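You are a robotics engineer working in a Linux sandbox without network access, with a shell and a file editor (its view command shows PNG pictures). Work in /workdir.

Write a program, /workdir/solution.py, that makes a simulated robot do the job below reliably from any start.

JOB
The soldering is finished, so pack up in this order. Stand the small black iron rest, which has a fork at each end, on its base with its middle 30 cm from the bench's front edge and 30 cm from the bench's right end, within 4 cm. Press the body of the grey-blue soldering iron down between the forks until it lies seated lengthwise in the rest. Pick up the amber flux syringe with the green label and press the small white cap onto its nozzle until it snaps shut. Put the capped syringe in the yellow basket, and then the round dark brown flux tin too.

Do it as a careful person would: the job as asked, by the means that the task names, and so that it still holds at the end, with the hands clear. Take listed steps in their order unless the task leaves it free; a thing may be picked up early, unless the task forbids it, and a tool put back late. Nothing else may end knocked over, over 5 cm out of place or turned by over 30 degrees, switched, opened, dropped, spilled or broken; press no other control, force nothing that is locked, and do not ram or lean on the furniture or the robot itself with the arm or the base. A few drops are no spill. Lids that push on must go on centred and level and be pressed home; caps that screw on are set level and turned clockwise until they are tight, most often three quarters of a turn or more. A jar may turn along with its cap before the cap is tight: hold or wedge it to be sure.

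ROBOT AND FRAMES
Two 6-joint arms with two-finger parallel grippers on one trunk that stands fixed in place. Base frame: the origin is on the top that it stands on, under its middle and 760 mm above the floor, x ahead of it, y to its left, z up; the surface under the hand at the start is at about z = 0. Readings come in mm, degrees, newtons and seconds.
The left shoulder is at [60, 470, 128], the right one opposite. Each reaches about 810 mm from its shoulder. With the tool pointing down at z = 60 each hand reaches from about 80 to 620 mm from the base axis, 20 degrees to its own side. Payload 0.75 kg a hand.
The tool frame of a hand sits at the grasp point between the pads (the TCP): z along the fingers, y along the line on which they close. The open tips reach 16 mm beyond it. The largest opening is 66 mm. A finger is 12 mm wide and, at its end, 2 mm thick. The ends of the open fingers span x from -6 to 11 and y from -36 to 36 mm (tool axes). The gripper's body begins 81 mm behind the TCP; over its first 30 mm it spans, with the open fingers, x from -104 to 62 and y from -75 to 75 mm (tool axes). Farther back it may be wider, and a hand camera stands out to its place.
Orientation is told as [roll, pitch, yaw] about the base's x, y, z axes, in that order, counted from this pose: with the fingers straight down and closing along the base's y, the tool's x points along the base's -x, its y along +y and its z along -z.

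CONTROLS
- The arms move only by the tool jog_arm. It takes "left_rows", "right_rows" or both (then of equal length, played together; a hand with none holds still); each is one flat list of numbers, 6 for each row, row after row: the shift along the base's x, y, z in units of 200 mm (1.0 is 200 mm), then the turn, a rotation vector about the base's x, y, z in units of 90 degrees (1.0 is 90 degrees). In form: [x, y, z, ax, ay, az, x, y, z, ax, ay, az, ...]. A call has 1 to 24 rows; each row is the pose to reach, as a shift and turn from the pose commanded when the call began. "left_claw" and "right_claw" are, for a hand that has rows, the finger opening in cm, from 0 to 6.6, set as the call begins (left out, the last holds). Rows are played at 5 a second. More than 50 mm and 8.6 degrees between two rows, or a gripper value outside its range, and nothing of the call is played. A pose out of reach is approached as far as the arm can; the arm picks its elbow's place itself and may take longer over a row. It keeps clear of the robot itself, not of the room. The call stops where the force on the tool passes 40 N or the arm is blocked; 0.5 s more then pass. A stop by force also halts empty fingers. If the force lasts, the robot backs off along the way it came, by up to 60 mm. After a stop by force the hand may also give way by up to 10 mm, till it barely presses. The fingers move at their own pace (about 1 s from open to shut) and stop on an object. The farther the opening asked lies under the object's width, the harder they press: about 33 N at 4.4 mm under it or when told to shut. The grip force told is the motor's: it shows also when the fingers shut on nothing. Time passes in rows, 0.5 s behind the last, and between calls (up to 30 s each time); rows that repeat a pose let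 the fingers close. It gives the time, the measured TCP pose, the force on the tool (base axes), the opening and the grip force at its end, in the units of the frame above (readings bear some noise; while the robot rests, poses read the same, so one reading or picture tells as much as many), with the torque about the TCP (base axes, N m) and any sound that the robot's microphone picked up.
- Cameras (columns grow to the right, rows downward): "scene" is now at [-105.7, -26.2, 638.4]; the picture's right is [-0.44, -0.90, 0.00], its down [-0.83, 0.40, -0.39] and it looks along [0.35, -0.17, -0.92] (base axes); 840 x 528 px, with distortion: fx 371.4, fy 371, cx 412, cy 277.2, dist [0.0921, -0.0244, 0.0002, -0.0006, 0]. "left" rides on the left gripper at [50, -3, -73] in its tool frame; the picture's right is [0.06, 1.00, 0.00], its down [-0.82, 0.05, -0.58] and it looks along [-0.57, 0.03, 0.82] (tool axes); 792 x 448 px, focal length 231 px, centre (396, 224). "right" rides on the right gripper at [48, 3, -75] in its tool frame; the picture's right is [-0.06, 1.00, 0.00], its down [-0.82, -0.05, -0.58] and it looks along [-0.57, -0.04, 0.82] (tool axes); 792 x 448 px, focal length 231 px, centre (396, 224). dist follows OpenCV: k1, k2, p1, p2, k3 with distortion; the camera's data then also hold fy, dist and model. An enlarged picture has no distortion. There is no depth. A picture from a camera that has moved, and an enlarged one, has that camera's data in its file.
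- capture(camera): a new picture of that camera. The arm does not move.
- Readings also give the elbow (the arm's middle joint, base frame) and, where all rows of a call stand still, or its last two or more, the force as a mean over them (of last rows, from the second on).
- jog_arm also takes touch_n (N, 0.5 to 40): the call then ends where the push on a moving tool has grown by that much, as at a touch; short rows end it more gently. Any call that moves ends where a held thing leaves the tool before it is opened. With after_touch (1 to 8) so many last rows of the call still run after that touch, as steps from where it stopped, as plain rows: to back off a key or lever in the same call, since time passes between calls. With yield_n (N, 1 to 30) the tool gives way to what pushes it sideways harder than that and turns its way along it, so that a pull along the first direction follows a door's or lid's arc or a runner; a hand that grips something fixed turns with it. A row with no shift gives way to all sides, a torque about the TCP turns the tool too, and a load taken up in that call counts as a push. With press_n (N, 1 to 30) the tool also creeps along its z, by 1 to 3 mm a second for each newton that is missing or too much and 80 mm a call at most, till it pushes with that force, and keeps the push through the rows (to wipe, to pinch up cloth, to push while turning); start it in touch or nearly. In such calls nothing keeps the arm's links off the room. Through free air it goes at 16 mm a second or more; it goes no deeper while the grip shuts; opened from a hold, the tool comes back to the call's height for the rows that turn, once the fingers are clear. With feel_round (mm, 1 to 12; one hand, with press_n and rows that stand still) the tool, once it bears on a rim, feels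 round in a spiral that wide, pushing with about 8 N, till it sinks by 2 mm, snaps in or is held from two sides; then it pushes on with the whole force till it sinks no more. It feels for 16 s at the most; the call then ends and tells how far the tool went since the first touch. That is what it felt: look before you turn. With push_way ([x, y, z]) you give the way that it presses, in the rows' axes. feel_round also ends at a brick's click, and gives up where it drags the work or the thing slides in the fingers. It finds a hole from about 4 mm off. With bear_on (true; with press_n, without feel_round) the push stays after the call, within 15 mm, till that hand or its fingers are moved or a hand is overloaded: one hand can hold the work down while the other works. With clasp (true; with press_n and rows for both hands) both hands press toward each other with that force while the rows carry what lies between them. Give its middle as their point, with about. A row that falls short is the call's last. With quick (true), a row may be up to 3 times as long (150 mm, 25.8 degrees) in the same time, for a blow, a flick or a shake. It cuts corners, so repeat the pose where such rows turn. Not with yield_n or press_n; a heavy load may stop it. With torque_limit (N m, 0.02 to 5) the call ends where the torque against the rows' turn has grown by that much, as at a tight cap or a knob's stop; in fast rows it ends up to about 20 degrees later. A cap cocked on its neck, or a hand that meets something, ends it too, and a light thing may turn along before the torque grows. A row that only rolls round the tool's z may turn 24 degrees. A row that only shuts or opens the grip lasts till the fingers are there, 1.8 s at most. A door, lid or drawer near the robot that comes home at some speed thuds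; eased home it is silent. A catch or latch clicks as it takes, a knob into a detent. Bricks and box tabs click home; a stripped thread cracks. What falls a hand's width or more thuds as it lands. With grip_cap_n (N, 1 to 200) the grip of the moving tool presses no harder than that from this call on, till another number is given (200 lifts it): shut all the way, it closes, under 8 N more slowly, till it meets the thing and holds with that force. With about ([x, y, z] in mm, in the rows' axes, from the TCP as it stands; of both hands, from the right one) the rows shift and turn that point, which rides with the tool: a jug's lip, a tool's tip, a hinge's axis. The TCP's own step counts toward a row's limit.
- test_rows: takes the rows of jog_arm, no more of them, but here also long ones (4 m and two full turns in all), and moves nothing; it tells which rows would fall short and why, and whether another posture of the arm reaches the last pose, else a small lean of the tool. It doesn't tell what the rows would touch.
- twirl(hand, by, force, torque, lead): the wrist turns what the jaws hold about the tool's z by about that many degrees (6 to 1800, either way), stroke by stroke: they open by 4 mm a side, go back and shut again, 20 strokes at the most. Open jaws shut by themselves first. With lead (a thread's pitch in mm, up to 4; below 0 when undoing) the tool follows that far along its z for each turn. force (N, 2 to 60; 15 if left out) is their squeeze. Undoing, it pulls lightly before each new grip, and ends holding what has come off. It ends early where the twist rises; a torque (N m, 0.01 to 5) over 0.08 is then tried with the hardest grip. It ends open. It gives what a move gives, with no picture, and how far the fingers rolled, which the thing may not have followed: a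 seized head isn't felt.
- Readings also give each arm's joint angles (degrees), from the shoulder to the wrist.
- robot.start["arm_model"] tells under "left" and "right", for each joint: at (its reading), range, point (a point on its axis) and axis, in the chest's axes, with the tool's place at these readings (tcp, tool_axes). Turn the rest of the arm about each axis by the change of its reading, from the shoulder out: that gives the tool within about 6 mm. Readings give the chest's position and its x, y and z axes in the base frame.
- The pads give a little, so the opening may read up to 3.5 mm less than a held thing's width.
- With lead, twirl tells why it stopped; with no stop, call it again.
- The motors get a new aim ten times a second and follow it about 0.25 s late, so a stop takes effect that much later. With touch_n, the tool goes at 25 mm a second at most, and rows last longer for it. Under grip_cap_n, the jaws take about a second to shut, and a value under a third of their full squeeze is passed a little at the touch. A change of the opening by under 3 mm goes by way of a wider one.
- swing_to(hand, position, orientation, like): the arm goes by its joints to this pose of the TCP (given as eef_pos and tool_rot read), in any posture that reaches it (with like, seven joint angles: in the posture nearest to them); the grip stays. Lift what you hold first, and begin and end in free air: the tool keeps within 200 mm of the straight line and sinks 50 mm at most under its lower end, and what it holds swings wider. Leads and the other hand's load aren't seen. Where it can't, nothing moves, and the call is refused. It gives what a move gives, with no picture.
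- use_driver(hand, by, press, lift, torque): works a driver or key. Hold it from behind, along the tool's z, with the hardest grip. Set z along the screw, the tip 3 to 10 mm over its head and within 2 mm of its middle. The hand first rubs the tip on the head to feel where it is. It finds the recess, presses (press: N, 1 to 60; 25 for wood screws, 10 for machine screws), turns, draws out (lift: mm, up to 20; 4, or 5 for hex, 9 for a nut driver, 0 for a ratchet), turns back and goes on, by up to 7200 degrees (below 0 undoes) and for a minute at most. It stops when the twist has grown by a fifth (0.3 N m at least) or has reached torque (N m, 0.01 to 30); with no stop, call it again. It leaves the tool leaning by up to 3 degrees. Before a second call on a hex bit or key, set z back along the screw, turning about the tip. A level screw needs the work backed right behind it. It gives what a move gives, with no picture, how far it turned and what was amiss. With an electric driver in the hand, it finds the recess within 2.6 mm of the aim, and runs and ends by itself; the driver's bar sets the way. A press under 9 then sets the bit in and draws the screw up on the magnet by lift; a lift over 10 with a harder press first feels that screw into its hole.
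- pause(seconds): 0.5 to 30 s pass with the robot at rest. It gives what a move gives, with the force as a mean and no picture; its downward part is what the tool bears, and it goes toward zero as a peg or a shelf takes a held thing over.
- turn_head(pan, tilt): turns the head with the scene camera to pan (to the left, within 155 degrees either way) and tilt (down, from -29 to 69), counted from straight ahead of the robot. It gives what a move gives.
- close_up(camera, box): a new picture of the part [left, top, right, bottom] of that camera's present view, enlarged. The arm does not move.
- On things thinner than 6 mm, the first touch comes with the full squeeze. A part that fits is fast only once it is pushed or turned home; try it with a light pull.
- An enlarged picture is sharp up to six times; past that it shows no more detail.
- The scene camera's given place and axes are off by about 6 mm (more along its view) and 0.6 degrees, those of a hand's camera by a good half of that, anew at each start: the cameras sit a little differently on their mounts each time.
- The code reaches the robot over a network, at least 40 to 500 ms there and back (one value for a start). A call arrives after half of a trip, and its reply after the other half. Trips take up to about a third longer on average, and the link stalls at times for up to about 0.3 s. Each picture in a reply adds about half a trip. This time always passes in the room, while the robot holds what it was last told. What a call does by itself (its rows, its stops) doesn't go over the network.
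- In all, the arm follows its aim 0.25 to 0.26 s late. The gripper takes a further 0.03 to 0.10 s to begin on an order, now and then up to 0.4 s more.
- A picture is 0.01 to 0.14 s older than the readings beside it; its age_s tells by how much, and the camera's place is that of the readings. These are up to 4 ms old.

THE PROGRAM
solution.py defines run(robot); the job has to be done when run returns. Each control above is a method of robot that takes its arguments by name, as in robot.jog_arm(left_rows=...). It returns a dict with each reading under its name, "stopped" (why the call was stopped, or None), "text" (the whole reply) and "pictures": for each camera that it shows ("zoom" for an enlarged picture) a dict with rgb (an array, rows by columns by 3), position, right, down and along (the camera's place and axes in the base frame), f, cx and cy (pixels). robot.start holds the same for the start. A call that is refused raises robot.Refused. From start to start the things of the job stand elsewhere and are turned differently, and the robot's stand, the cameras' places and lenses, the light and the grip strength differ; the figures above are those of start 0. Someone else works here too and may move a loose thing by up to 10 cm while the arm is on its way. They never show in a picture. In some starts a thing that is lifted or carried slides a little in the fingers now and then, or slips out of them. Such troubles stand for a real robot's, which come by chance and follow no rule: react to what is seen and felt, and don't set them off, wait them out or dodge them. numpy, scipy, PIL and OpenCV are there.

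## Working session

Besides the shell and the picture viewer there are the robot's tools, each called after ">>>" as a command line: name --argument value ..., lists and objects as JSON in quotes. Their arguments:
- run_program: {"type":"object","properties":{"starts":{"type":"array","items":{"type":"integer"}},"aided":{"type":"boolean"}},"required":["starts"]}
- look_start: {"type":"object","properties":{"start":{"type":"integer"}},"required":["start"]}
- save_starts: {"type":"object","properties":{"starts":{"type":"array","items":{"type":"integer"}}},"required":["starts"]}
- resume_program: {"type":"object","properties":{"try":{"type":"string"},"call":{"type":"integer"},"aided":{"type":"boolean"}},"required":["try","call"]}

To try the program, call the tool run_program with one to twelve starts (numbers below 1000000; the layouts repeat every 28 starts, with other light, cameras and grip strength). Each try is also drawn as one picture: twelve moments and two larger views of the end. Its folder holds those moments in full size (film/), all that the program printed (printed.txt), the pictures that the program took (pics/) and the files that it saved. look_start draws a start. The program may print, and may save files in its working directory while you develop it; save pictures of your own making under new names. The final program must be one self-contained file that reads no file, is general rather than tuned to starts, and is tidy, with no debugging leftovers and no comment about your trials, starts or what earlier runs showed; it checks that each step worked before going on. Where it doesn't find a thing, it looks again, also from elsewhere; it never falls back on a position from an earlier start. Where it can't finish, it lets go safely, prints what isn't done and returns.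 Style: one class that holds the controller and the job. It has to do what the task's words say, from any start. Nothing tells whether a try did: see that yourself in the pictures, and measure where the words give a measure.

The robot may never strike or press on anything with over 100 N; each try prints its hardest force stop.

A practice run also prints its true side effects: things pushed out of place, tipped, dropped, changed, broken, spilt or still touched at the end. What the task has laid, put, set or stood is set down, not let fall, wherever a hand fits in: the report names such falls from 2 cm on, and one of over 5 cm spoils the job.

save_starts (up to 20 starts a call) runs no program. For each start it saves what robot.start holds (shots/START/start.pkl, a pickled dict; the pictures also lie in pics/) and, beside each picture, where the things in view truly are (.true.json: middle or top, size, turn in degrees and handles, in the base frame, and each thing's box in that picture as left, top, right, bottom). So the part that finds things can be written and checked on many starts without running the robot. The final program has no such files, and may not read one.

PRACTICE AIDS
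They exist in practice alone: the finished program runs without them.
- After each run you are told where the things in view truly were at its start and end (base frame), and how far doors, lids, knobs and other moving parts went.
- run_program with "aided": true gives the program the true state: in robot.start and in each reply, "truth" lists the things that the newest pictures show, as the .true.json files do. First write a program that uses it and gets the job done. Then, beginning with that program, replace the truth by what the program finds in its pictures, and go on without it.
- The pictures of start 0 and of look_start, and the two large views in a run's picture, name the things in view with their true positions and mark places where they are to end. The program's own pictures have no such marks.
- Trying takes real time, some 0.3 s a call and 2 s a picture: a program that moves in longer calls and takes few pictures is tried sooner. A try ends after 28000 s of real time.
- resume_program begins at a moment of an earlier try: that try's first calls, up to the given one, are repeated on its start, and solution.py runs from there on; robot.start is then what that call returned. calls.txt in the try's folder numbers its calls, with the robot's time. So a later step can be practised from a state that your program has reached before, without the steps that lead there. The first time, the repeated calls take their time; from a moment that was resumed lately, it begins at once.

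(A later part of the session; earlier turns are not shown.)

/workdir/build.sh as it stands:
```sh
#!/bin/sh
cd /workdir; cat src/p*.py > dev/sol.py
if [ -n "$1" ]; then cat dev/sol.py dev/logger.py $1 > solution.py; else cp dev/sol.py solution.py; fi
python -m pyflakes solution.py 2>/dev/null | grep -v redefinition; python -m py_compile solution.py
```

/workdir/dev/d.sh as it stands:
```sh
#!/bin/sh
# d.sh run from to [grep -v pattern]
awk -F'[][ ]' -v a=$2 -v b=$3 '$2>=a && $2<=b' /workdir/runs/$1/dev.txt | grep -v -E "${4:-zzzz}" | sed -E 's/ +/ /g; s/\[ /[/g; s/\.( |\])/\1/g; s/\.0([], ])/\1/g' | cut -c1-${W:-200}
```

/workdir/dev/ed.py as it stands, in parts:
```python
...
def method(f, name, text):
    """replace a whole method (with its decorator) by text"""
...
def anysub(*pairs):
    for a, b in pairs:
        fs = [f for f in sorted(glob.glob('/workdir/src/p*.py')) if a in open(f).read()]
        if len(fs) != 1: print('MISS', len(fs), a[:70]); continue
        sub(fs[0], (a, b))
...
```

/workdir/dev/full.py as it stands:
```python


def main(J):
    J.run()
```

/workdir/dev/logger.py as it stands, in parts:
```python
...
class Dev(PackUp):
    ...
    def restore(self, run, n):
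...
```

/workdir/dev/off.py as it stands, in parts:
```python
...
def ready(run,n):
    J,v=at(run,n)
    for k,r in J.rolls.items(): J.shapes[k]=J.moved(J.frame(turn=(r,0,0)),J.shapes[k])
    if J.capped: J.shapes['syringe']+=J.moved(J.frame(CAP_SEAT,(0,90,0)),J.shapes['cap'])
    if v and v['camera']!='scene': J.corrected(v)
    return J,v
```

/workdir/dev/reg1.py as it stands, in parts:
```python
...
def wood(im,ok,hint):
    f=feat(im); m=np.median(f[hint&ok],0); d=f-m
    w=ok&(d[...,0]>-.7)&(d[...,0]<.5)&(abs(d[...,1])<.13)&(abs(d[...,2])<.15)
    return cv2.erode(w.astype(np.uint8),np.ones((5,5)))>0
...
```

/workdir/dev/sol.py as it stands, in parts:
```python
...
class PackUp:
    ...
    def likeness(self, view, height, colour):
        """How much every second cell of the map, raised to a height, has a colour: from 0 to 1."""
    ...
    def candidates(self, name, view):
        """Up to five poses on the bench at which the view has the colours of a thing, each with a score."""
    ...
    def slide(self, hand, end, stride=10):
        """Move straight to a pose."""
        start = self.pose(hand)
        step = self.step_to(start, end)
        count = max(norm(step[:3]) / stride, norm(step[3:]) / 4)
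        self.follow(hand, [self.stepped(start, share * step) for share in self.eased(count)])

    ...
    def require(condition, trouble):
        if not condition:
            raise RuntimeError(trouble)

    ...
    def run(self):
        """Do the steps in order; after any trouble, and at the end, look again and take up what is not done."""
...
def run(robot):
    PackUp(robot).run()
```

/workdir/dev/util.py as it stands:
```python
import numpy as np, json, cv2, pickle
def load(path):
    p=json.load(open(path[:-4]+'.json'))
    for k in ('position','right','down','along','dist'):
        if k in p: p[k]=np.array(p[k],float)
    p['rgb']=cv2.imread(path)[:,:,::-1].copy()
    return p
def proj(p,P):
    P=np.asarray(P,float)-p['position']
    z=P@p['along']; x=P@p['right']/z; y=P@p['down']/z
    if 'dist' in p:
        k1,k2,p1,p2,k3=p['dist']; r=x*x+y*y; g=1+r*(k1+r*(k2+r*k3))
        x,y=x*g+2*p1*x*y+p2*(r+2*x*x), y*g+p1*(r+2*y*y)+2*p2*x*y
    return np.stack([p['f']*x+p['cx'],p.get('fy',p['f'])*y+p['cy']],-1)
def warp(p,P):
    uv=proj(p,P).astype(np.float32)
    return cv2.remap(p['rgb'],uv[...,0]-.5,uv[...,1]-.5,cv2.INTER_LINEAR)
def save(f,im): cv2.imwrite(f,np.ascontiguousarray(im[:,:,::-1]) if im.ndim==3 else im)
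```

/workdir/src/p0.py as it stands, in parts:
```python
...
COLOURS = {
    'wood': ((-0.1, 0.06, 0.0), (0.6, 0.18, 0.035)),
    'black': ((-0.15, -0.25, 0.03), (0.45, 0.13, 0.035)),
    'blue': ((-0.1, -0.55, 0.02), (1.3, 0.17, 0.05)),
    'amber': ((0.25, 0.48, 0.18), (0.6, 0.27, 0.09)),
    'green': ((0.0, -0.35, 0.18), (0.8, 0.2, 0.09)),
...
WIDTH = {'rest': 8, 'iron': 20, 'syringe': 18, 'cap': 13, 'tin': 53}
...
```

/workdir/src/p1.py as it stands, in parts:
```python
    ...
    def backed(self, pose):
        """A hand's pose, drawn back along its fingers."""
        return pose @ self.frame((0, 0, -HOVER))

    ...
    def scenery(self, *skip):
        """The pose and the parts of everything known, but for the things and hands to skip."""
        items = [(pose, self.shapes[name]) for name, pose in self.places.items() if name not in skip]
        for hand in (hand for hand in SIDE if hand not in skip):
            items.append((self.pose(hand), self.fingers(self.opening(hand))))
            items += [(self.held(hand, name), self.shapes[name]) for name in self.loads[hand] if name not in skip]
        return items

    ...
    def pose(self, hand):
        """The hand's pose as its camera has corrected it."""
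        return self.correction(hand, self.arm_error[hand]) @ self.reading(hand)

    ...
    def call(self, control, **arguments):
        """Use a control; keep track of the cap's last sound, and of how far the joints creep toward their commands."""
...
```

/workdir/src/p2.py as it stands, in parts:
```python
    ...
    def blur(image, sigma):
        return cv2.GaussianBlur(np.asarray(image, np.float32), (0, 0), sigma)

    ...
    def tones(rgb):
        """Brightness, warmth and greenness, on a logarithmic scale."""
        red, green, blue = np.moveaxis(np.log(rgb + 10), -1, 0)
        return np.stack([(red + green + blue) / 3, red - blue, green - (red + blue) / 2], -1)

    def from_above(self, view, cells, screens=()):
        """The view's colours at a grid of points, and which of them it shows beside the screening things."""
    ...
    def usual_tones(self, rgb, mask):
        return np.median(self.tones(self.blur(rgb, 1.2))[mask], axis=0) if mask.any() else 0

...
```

```bash
cd /workdir && cp -r src old/src_n && ./build.sh && cat > dev/t.py <<'E'
from off import *
for n in (243,245,247,249,234,230):
    J,v=ready('043_start177',n)
    if v is None: print(n,'none'); continue
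    cells,hands=J.cells[::2,::2],J.scenery(*J.places)
    rgb,shown=J.from_above(v,cells,hands); wood=J.usual_tones(rgb,J.wood[::2,::2]&shown)
    rgb,shown=J.from_above(v,cells+(0,0,7),hands)
    t=J.tones(J.blur(rgb,1.2))-wood
    m=(norm(cells-(173,330,0),axis=-1)<24)&shown
    if m.any():
        print(n,v['camera'],v['rgb'].shape,m.sum(),np.percentile(t[m],[10,50,90],axis=0).T.round(2).tolist(),{c:round(float(J.likeness(v,7,c)[m].mean()),2) for c in COLOURS})
    print([ (p[:2,3],round(float(s),2)) for p,s in J.candidates('tin',v)])
E
python dev/t.py; W=160 dev/d.sh 043_start177 240 262 'zzzz'
```

```text
243 scene (528, 840, 3) 452 [[0.07, 0.42, 0.65], [-0.29, -0.24, -0.16], [0.02, 0.02, 0.03]] {'wood': 0.14, 'black': 0.35, 'blue': 0.09, 'amber': 0.02, 'green': 0.09, 'white': 0.4, 'brown': 0.22, 'yellow': 0.22}
[]
245 scene (528, 840, 3) 452 [[0.07, 0.42, 0.65], [-0.29, -0.24, -0.16], [0.02, 0.02, 0.03]] {'wood': 0.14, 'black': 0.35, 'blue': 0.09, 'amber': 0.02, 'green': 0.09, 'white': 0.4, 'brown': 0.22, 'yellow': 0.22}
[]
[]
249 scene (528, 840, 3) 452 [[-0.1, 0.19, 0.47], [-0.26, -0.19, -0.1], [0.02, 0.02, 0.04]] {'wood': 0.21, 'black': 0.5, 'blue': 0.06, 'amber': 0.02, 'green': 0.09, 'white': 0.18, 'brown': 0.39, 'yellow': 0.23}
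[]
234 left (448, 792, 3) 452 [[0.13, 0.48, 0.85], [-0.32, -0.24, -0.15], [0.02, 0.02, 0.03]] {'wood': 0.14, 'black': 0.28, 'blue': 0.11, 'amber': 0.02, 'green': 0.08, 'white': 0.51, 'brown': 0.2, 'yellow': 0.21}
[]
230 left (448, 792, 3) 121 [[0.08, 0.41, 0.83], [-0.33, -0.23, -0.15], [0.02, 0.02, 0.03]] {'wood': 0.14, 'black': 0.33, 'blue': 0.11, 'amber': 0.02, 'green': 0.09, 'white': 0.44, 'brown': 0.22, 'yellow': 0.22}
[]
[240 t570] slide right [1.7 1 1.2] left [-0.1 2 -0.1 0.3 0.1 -0.1] F [5.3, 0.6, -0.9] 
[241 t572] slide left [1.2 2 1.6] left [-0.1 -1.2 0.2 0.1 0 0.3] F [8.1, -6.6, 4.6] 
[244 t574] fit spot True basket q (4, 0.59, 0.59, 0.59) at [273 121 0]
[252 t584] fit confirm True iron q (0.73,) at [229 -201 24] moved [-0.1 0.2 -0 -0 0 0 ]
[254 t584] fit confirm True rest q (0.71,) at [237 -221 -1] moved [-0 0 -0 -0 -0 0]
[260 t599] claw right 66 -> 66.1 0.1 at [230.6 -361.7 180.3]
[261 t603] travel right [100 -170 180] rpy[180 0 -120] q [82 -10 107 0 83 22] left [0.2 -0.7 -0.4 -0.6 0.2 0 ]
```

```bash
cd /workdir && cat > dev/x.py <<'E'
from ed import *
anysub(("""    'yellow': ((0.2, 1.6""", """    'steel': ((0.35, -0.23, 0.025), (0.75, 0.15, 0.04)),
    'yellow': ((0.2, 1.6"""),
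("""            likeness = self.likeness(view, top, colour)
""", """            likeness = self.likeness(view, top, colour)
            if name == 'tin' and name in self.dropped:  # it may show its underside
                likeness = np.maximum(likeness, self.likeness(view, top, 'steel'))
"""),
("""        self.grasp(hand, WIDTH[name])
        self.loads[hand][name] = inv(self.pose(hand)) @ self.places.pop(name)
        self.dropped.discard(name)
""", """        self.grasp(hand, name, self.places[name], WIDTH[name])
"""),
("""        self.grasp('left', width)
        self.loads['left'][name] = inv(grip)
""", """        self.grasp('left', name, self.pose('left') @ inv(grip), width)
"""))
method('src/p5.py', 'grasp', '''
    def grasp(self, hand, name, pose, width):
        """Shut the fingers on a thing at a pose; it is their load if they meet this width, even in a stopped call."""
        opening = self.opening(hand)
        try:
            self.set_claw(hand, 0)
        finally:
            if abs(self.opening(hand) - width) < 5.5:
                self.loads[hand][name], self.gripped[hand] = inv(self.pose(hand)) @ pose, width
                self.places.pop(name, None)
                self.dropped.discard(name)
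            else:
                self.set_claw(hand, opening)
        self.require(self.loads[hand], f'the {hand} hand missed its grip')
''')
E
python dev/x.py && cat > dev/e26.py <<'E'


def main(J):
    t = J.state['time']
    if t > 500:
        J.restore('043_start177', 239)
        J.dropped.add('tin')
        J.run()
        return
    J.restore('043_start177', 163)
    set_claw, once = J.set_claw, [1]

    def claw(hand, opening):
        set_claw(hand, opening)
        if hand == 'left' and opening == 0 and 'tin' in J.loads['right'] and once:
            once.pop()
            load = J.loads['right'].pop('tin')
            set_claw('right', 62)
            J.slide('right', J.backed(J.pose('right')))
            set_claw('right', 0)
            J.loads['right']['tin'] = load
            J.require(False, 'emulated loss at the hand-over')

    J.set_claw = claw
    J.run()
E
./build.sh dev/e26.py; W=160 dev/d.sh 043_start177 156 165 'zzzz'; grep -c test_rows runs/043_start177/calls.txt
```

```text
[158 t371] travel left [252.5 229.3 184 ] rpy[180 20 105] q [45 -21 119 11 65 -33] left [-1.2 1.3 1.3 0.6 -0.5 0.2]
[159 t371] yellow 2 [16156 12756] 12117
[159 t371] stowed syringe [269.4 150.1 20.1] rpy[-0.9 -9.1 -119.4]
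[160 t383] travel left [230 360 178.2] rpy[180 0 147] q [33 -29 124 -0 85 -0] left [0.6 -2.2 -1.4 -0.8 0.2 0.5]
[161 t385] claw right 66 -> 66.1 0.1 at [226.3 -361.5 179.2]
[165 t401] travel right [91.9 63.7 46.2] rpy[180 0 0] q [87 40 60 -0 79 -93] left [0.5 0.6 3.5 0.2 0.1 -0.3]
1
```

```bash
cd /workdir && sed -i "s/'043_start177', 163/'043_start177', 160/" dev/e26.py && ./build.sh dev/e26.py
```

```text
(no output)
```

>>> resume_program --try "043_start177" --call 240

```text
start 177: the program ran to its end; ended at 951 s after 152 calls; force stops 0; side effects: none; picture: runs/044_start177/film.png
truly, at the start (base frame, mm): soldering iron rest middle [291.0, -154.0, 14.0], turned -70.0 degrees; cordless soldering iron middle [50.0, -263.0, 9.0], turned 108.0 degrees; iron rest top [293.0, -160.0, 18.0], turned -70.0 degrees; flux syringe middle [121.0, -166.0, 9.0], turned -81.0 degrees; yellow basket middle [275.0, 120.0, 47.0], turned -90.0 degrees; burnt flux tin middle [93.0, 63.0, 5.0], turned 83.0 degrees; yellow tester screwdriver middle [408.0, 471.0, 9.0], turned 40.0 degrees; power bank button middle [364.0, -395.0, 19.0], slid to -0.0 (shut 0.0, open 2.0); green precision screwdriver middle [475.0, 421.0, 10.0], turned -6.0 degrees; yellow precision screwdriver middle [471.0, 465.0, 10.0], turned -156.0 degrees; black SIM tray middle [461.0, 480.0, 3.0], turned 118.0 degrees; thin grey flex strip middle [470.0, 400.0, 3.0], turned -16.0 degrees; blue rear housing middle [426.0, 590.0, 10.0], turned 48.0 degrees; silver SIM tray middle [512.0, 437.0, 3.0], turned -134.0 degrees; volume key middle [517.0, 508.0, 3.0], turned 86.0 degrees; blue repair mat middle [499.0, 473.0, 5.0], turned -90.0 degrees
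truly, at the end (base frame, mm): soldering iron rest middle [237.0, -221.0, 14.0], turned -71.0 degrees; repair bench top [294.0, 117.0, 0.0], turned -90.0 degrees; cordless soldering iron middle [238.0, -229.0, 27.0], turned -71.0 degrees; iron rest top [239.0, -227.0, 18.0], turned -71.0 degrees; flux syringe middle [273.0, 150.0, 20.0], turned -125.0 degrees; yellow basket middle [275.0, 120.0, 47.0], turned -90.0 degrees; burnt flux tin middle [275.0, 185.0, 30.0], turned 60.0 degrees; charging board middle [280.0, -370.0, 3.0], turned -90.0 degrees; red opened phone middle [260.0, 300.0, 4.0], turned 0.0 degrees; long tweezers middle [294.0, 196.0, 98.0], turned -92.0 degrees; soldering iron power button middle [216.0, -165.0, 36.0], slid to -0.0 (shut 0.0, open 2.0); yellow tester screwdriver middle [408.0, 471.0, 9.0], turned 40.0 degrees; dark rubber block middle [276.0, 115.0, 101.0], turned -87.0 degrees; blue pry tool middle [255.0, 144.0, 9.0], turned -90.0 degrees; charger power button middle [427.0, -282.0, 25.0], slid to -0.0 (shut 0.0, open 2.0); wireless power bank middle [445.0, -370.0, 9.0], turned -90.0 degrees
truly, parts that move: power bank button slides from 0 (shut) to 2 (open) mm: -0 at the start, -0 to -0 on the way, -0 at the end; charger power button slides from 0 (shut) to 2 (open) mm: -0 at the start, -0 to -0 on the way, -0 at the end; soldering iron power button slides from 0 (shut) to 2 (open) mm: -0 at the start, -0 to -0 on the way, -0 at the end; hot plate dial turns from -50 (shut) to 50 (open) degrees: -50 at the start, -50 to -50 on the way, -50 at the end; hot plate power button slides from 0 (shut) to 2 (open) mm: -0 at the start, -0 to -0 on the way, -0 at the end; charger lid turns from 0 (shut) to 105 (open) degrees: -0 at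 the start, -0 to -0 on the way, -0 at the end; left phone screw turns from 0 (shut) to 1080 (open) degrees: 1079.5 at the start, 1079.5 to 1079.5 on the way, 1079.5 at the end
Looking again, because the right arm was stopped in row 8 (right hand): the held thing left the tool; the commanded pose is now the measured one
```

>>> resume_program --try "043_start177" --call 161

```text
start 177: the program ran to its end; ended at 636 s after 105 calls; force stops 0; side effects: none; picture: runs/045_start177/film.png
truly, at the start (base frame, mm): soldering iron rest middle [291.0, -154.0, 14.0], turned -70.0 degrees; cordless soldering iron middle [50.0, -263.0, 9.0], turned 108.0 degrees; iron rest top [293.0, -160.0, 18.0], turned -70.0 degrees; flux syringe middle [121.0, -166.0, 9.0], turned -81.0 degrees; yellow basket middle [275.0, 120.0, 47.0], turned -90.0 degrees; burnt flux tin middle [93.0, 63.0, 5.0], turned 83.0 degrees; yellow tester screwdriver middle [408.0, 471.0, 9.0], turned 40.0 degrees; power bank button middle [364.0, -395.0, 19.0], slid to -0.0 (shut 0.0, open 2.0); green precision screwdriver middle [475.0, 421.0, 10.0], turned -6.0 degrees; yellow precision screwdriver middle [471.0, 465.0, 10.0], turned -156.0 degrees; black SIM tray middle [461.0, 480.0, 3.0], turned 118.0 degrees; thin grey flex strip middle [470.0, 400.0, 3.0], turned -16.0 degrees; blue rear housing middle [426.0, 590.0, 10.0], turned 48.0 degrees; silver SIM tray middle [512.0, 437.0, 3.0], turned -134.0 degrees; volume key middle [517.0, 508.0, 3.0], turned 86.0 degrees; blue repair mat middle [499.0, 473.0, 5.0], turned -90.0 degrees
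truly, at the end (base frame, mm): soldering iron rest middle [237.0, -221.0, 14.0], turned -71.0 degrees; repair bench top [294.0, 117.0, 0.0], turned -90.0 degrees; cordless soldering iron middle [238.0, -229.0, 27.0], turned -71.0 degrees; iron rest top [239.0, -227.0, 18.0], turned -71.0 degrees; flux syringe middle [269.0, 146.0, 16.0], turned -128.0 degrees; yellow basket middle [274.0, 120.0, 47.0], turned -89.0 degrees; burnt flux tin middle [278.0, 187.0, 20.0], turned 75.0 degrees; charging board middle [280.0, -370.0, 3.0], turned -90.0 degrees; red opened phone middle [260.0, 300.0, 4.0], turned 0.0 degrees; long tweezers middle [292.0, 196.0, 98.0], turned -91.0 degrees; soldering iron power button middle [216.0, -165.0, 36.0], slid to -0.0 (shut 0.0, open 2.0); yellow tester screwdriver middle [408.0, 471.0, 9.0], turned 40.0 degrees; dark rubber block middle [275.0, 116.0, 101.0], turned -86.0 degrees; charger power button middle [427.0, -282.0, 25.0], slid to -0.0 (shut 0.0, open 2.0); blue pry tool middle [247.0, 146.0, 9.0], turned -91.0 degrees; wireless power bank middle [445.0, -370.0, 9.0], turned -90.0 degrees
truly, parts that move: power bank button slides from 0 (shut) to 2 (open) mm: -0 at the start, -0 to -0 on the way, -0 at the end; charger power button slides from 0 (shut) to 2 (open) mm: -0 at the start, -0 to -0 on the way, -0 at the end; soldering iron power button slides from 0 (shut) to 2 (open) mm: -0 at the start, -0 to -0 on the way, -0 at the end; hot plate dial turns from -50 (shut) to 50 (open) degrees: -50 at the start, -50 to -50 on the way, -50 at the end; hot plate power button slides from 0 (shut) to 2 (open) mm: -0 at the start, -0 to -0 on the way, -0 at the end; charger lid turns from 0 (shut) to 105 (open) degrees: -0 at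 the start, -0 to -0 on the way, -0 at the end; left phone screw turns from 0 (shut) to 1080 (open) degrees: 1080 at the start, 1080 to 1080 on the way, 1080 at the end; right phone screw turns from 0 (shut) to 1080 (open) degrees: 1080 at the start, 1080 to 1080 on the way, 1080 at the end
Looking again, because emulated loss at the hand-over
```

```bash
cd /workdir && W=150 dev/d.sh 044_start177 0 110 'slide|register|confirm'; echo; W=150 dev/d.sh 045_start177 26 105 'register|confirm'
```

```text
[3 t570] fit spot True basket q (4, 0.57, 0.57, 0.57) at [273 122 0]
[5 t570] fit spot True tin q (12, 0.78, 0.78, 0.76) at [172 331 5]
[15 t594] claw left 66 -> 66.1 0.2 at [228 358.1 176.9]
[16 t597] travel left [171.7 330.7 72.2] rpy[180 0 90] q [52 -28 144 -0 64 -38] left [0.3 -4.1 -0 -0.2 -0.7 0.2]
[17 t597] fit place tin q (0.86, 0.33) at [172 331 5] moved [-0.1 -0.1 -0.2 0 0.1 0 ]
[18 t602] claw left 66 -> 66.1 0.1 at [172.1 335.9 72.5]
[21 t613] travel left [171.7 330.7 46.2] rpy[179.9 0 -90 ] q [51 -26 148 0 58 141] left [0.1 2 0.1 -0.3 -0.7 -0.6]
[22 t613] fit place tin q (0.74,) at [171 331 4] moved [-0.6 0.6 -0.9 0 0.1 0 ]
[24 t616] fit place tin q (0.81,) at [172 331 5] moved [0.7 -0.2 0.7 -0 0 0 ]
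[26 t621] claw left 0 -> 50.5 32.7 at [171.3 331.7 -0.1]
[28 t623] fit load tin q (18, 0.82, 0.84, 0.77) at [172 331 26] moved [-0.3 0.4 -0.5 1 -0.4 -0.7]
[35 t675] travel left [139.7 -45.2 25.8] rpy[179.7 -1 -0.1] q [82 38 69 -1 73 -98] left [0.6 0.2 0.6 0.3 -0.1 0.3]
[36 t675] fit load tin q (18, 0.81, 0.82, 0.78) at [142 -44 25] moved [1.2 1.5 -4.1 2.6 1.4 0.1]
[42 t688] claw left 66 -> 65.7 0.1 at [138.5 -46.2 6.6]
[44 t691] fit place tin q (0.79,) at [139 -45 6] moved [-0.2 -0.1 1.1 0 -0 0 ]
[48 t706] travel left [230 360 178.2] rpy[180 0 147] q [33 -29 124 -0 85 -0] left [1.4 -0.2 -0.6 0.3 -0.2 -0.4]
[49 t707] claw right 66 -> 66.1 0.1 at [227.8 -361 178.3]
[52 t717] travel right [139.3 -44.6 46.8] rpy[179.9 0 -0.7] q [80 20 94 -0 65 -99] left [0.9 0.4 0.3 -0.1 -0.3 -0.5]
[53 t717] fit place tin q (0.75,) at [140 -46 5] moved [0.3 -1.3 -0.7 0 -0.1 0 ]
[55 t720] fit place tin q (0.75,) at [139 -45 6] moved [-0.2 1.3 0.7 0.2 -0.2 0 ]
[57 t725] claw right 0 -> 50.5 32.8 at [138.9 -45.1 1.9]
[59 t728] fit load tin q (18, 0.82, 0.82, 0.8) at [139 -42 27] moved [-0.1 0.5 0.8 1.9 1.3 -0.5]
[61 t735] claw left 30 -> 29.6 0.1 at [230 360.1 180 ]
[62 t743] jog_arm TEXT ['stopped in row 8 (right hand): the held thing left the tool; the commanded pose is now the measured one'] stopped in row 8 (r
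[62 t743] TROUBLE the right arm was stopped in row 8 (right hand): the held thing left the tool; the commanded pose is now the measured one
[63 t745] claw right 60 -> 59.3 0.1 at [139.7 -41.2 101.8]
[67 t757] travel right [230 -360 178.2] rpy[-180 0 -147] q [33 -29 124 0 85 -0] left [-0.6 1 -0.4 0.9 -0.6 -0.3]
[69 t757] fit spot True basket q (4, 0.59, 0.59, 0.59) at [273 122 0]
[71 t757] fit spot True tin q (12, 0.71, 0.82, 0.82) at [140 -40 5]
[81 t778] claw right 66 -> 66.1 0 at [228.4 -362.3 177.8]
[83 t786] travel right [140.1 -40 68.2] rpy[180 0 -0] q [80 19 91 -0 69 -100] left [1.1 -1.3 0.2 -0.1 -1.2 0.1]
[84 t786] fit place tin q (0.82, 0.38) at [141 -40 6] moved [0.5 0.2 1.2 -0 -0.1 0 ]
[85 t788] claw right 66 -> 66.1 0 at [138.9 -38.4 68.4]
[86 t790] travel right [140.5 -39.8 47.4] rpy[180 -0.1 0 ] q [80 21 93 -0 66 -100] left [1.4 1.3 -0 0.3 -0.4 -0.2]
[87 t790] fit place tin q (0.79,) at [141 -40 6] moved [0.2 -0 -0.2 0.1 -0.1 0 ]
[89 t793] fit place tin q (0.7,) at [141 -41 5] moved [0 -1.4 -1.4 0 -0.1 -0 ]
[91 t798] claw right 0 -> 50.5 33.5 at [140.5 -41.5 0.5]
[93 t801] fit load tin q (18, 0.81, 0.82, 0.78) at [141 -41 26] moved [-0.7 0.3 0 -0 0.8 0.3]
[96 t809] claw left 30 -> 29.6 0.1 at [229.8 362.1 175.5]
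[100 t823] travel right [240 -95 40] rpy[-180 44.6 -20 ] q [45 30 92 40 82 -129] left [-0.2 -1.2 -0.3 0.2 0.2 0.3]
[103 t834] travel left [204.5 -79.9 84.6] rpy[135.1 0.3 70 ] q [90 34 76 -49 62 1] left [-0.5 -2.2 2.1 -0.1 0.2 -0 ]
[104 t834] fit load tin q (18, 0.86, 0.86, 0.84) at [244 -93 44] moved [0.5 0.1 0.5 0.7 -1.4 -1.6]
[108 t843] claw left 0 -> 9.1 33 at [236.8 -88.6 51.6]
[109 t844] claw right 66 -> 65.7 0 at [240.7 -92 38.5]

[26 t435] fit load tin q (18, 0.76, 0.8, 0.8) at [91 64 24] moved [-0.5 0 -0.7 -0 0.4 -0.6]
[28 t443] claw left 30 -> 30 0 at [227.7 364.5 180.3]
[31 t452] travel right [15 155 40] rpy[-180 44.8 -40 ] q [82 44 66 48 53 -82] left [0.9 0.3 -1.2 -0.2 -0.1 -0.3]
[35 t465] travel left [-17 180.7 83.5] rpy[135.4 -0.1 50.3] q [135 -3 133 -50 66 33] left [-0.6 0.1 -1.2 0.5 -0.2 0.2]
[36 t465] fit load tin q (18, 0.84, 0.85, 0.85) at [15 154 39] moved [-0.2 -0 -0.2 -0.8 -1.4 0 ]
[38 t471] slide left [24.6 -19.1 -37.4] left [-0.3 -1.1 1.1 -0.3 -0.2 -0.2] F [-1.2, 1.2, 4.4] 
[39 t473] slide left [-0.3 -1.1 1.1] left [-0.8 0.3 -0.1 0.1 0.4 0.1] F [5.2, 4.1, -0.1] 
[40 t474] claw left 0 -> 8.7 32.7 at [8.7 158.1 49.3]
[41 t476] claw right 62 -> 62.3 0.2 at [15 152.9 35.6]
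[42 t479] slide right [24.3 -20.1 32.1] left [1 -0.7 1.3 0.2 -0.1 0.1] F [2.4, 19.5, -3.8] 
[43 t481] claw right 0 -> 0 26 at [38.9 132.4 65.8]
[43 t481] TROUBLE emulated loss at the hand-over
[44 t483] claw right 60 -> 60.4 0.1 at [38.8 132.1 66.6]
[45 t486] slide right [-23.8 22.9 -26.6] left [-2.5 -0.6 -4.2 -0.2 0.2 0.1] F [-1, -18, 3.4] 
[46 t488] slide left [-24 22.4 35 ] left [1.1 0.7 0.2 0.2 0.2 -0 ] F [0.5, -2.1, -9] 
[50 t505] travel right [230 -360 178.2] rpy[-180 0 -147] q [33 -29 124 0 85 -0] left [0.3 0.4 0.4 -0.1 0 0.3]
[52 t515] travel left [165 355 61.6] rpy[180 0 -90] q [47 -34 150 0 64 137] left [1.5 -1.3 -1.1 -1.4 -0.9 -0.4]
[54 t515] fit spot True basket q (4, 0.59, 0.59, 0.58) at [273 122 0]
[63 t529] deepest tin 317 -15 [260.7 187.6 55.5] rpy[-168 -10 15] [263.7 192.1 43 ]
[67 t563] travel left [230.1 188 169.5] rpy[-168 -10 15] q [67 2 98 -11 91 -96] left [-1.8 1 -0.3 -1.5 0.3 -0 ]
[68 t563] fit load tin q (6, 0.72, 0.72, 0.72) at [241 193 159] moved [6.2 0.1 2.4 -0.7 -1.7 0.6]
[71 t567] fit place basket q (0.51,) at [273 119 0] moved [-0.2 -2.1 0 0 0 0 ]
[71 t567] deepest tin 23 -15 [254.3 183.6 55.3] rpy[-168 -10 15] [263.6 188.2 45.1]
[72 t571] travel left [223.8 183.9 169.3] rpy[-168 -10 15] q [68 2 97 -11 92 -95] left [-0 0.3 0.7 -0.1 -0.4 0.1]
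[73 t573] slide left [4.6 0.3 -16.4] left [0.4 -0.5 0.6 0.2 0.3 0.2] F [-1.1, -0.6, 4.7] 
[74 t576] slide left [15.7 -0.7 -56.4] left [-0.3 -0.4 -1.3 -0.3 0.1 -0.1] F [0.3, -0.4, 6.5] 
[75 t579] slide left [7.3 -0.5 -29.8] left [-0.3 -1.6 1.2 -0.1 0.3 0 ] F [0.1, -2.1, 5.7] 
[76 t581] slide left [2.8 -1.6 -10.2] left [-0.5 1 -5.7 0.7 0.6 0.1] F [-3.7, 5, 16] 
[77 t583] claw left 16 -> 16 0 at [255.2 182.6 61.4]
[78 t587] slide left [-31.4 1.3 107.9] left [-1.6 0.7 4.8 -0.2 -0.6 -0.1] F [0.9, -2.7, -6.7] 
[79 t589] claw left 66 -> 65.7 0.1 at [224.1 182.7 165.7]
[81 t597] travel left [230 360 178.2] rpy[180 0 147] q [33 -29 124 -0 85 -0] left [0.4 -0.1 0.2 -0.9 -0.9 0.4]
[84 t601] travel left [252.6 229.4 184 ] rpy[180 20 105] q [45 -21 119 11 65 -34] left [0.4 -1 0.7 0.5 -0.7 -0.5]
[85 t601] yellow 2 [14588 12332] 12624
[86 t606] travel left [230 360 178.2] rpy[180 0 147] q [33 -29 124 -0 85 -0] left [0.5 -1.1 0 -0.6 -0.1 0.6]
[87 t608] slide right [2.5 1.6 -0.9] left [-0.9 0.3 -1.6 -0.1 0.6 -0 ] F [-7.2, -5.6, -3.8] 
[88 t609] slide left [0.8 -1.5 0.2] left [0.3 -0.2 0.4 -0.3 0 -0.1] F [1.7, -2.7, -2.8] 
[90 t609] fit spot True basket q (4, 0.58, 0.58, 0.58) at [272 120 0]
[105 t636] cpu 75.006696046
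```

```bash
cd /workdir && ./build.sh dev/full.py
```

```text
(no output)
```

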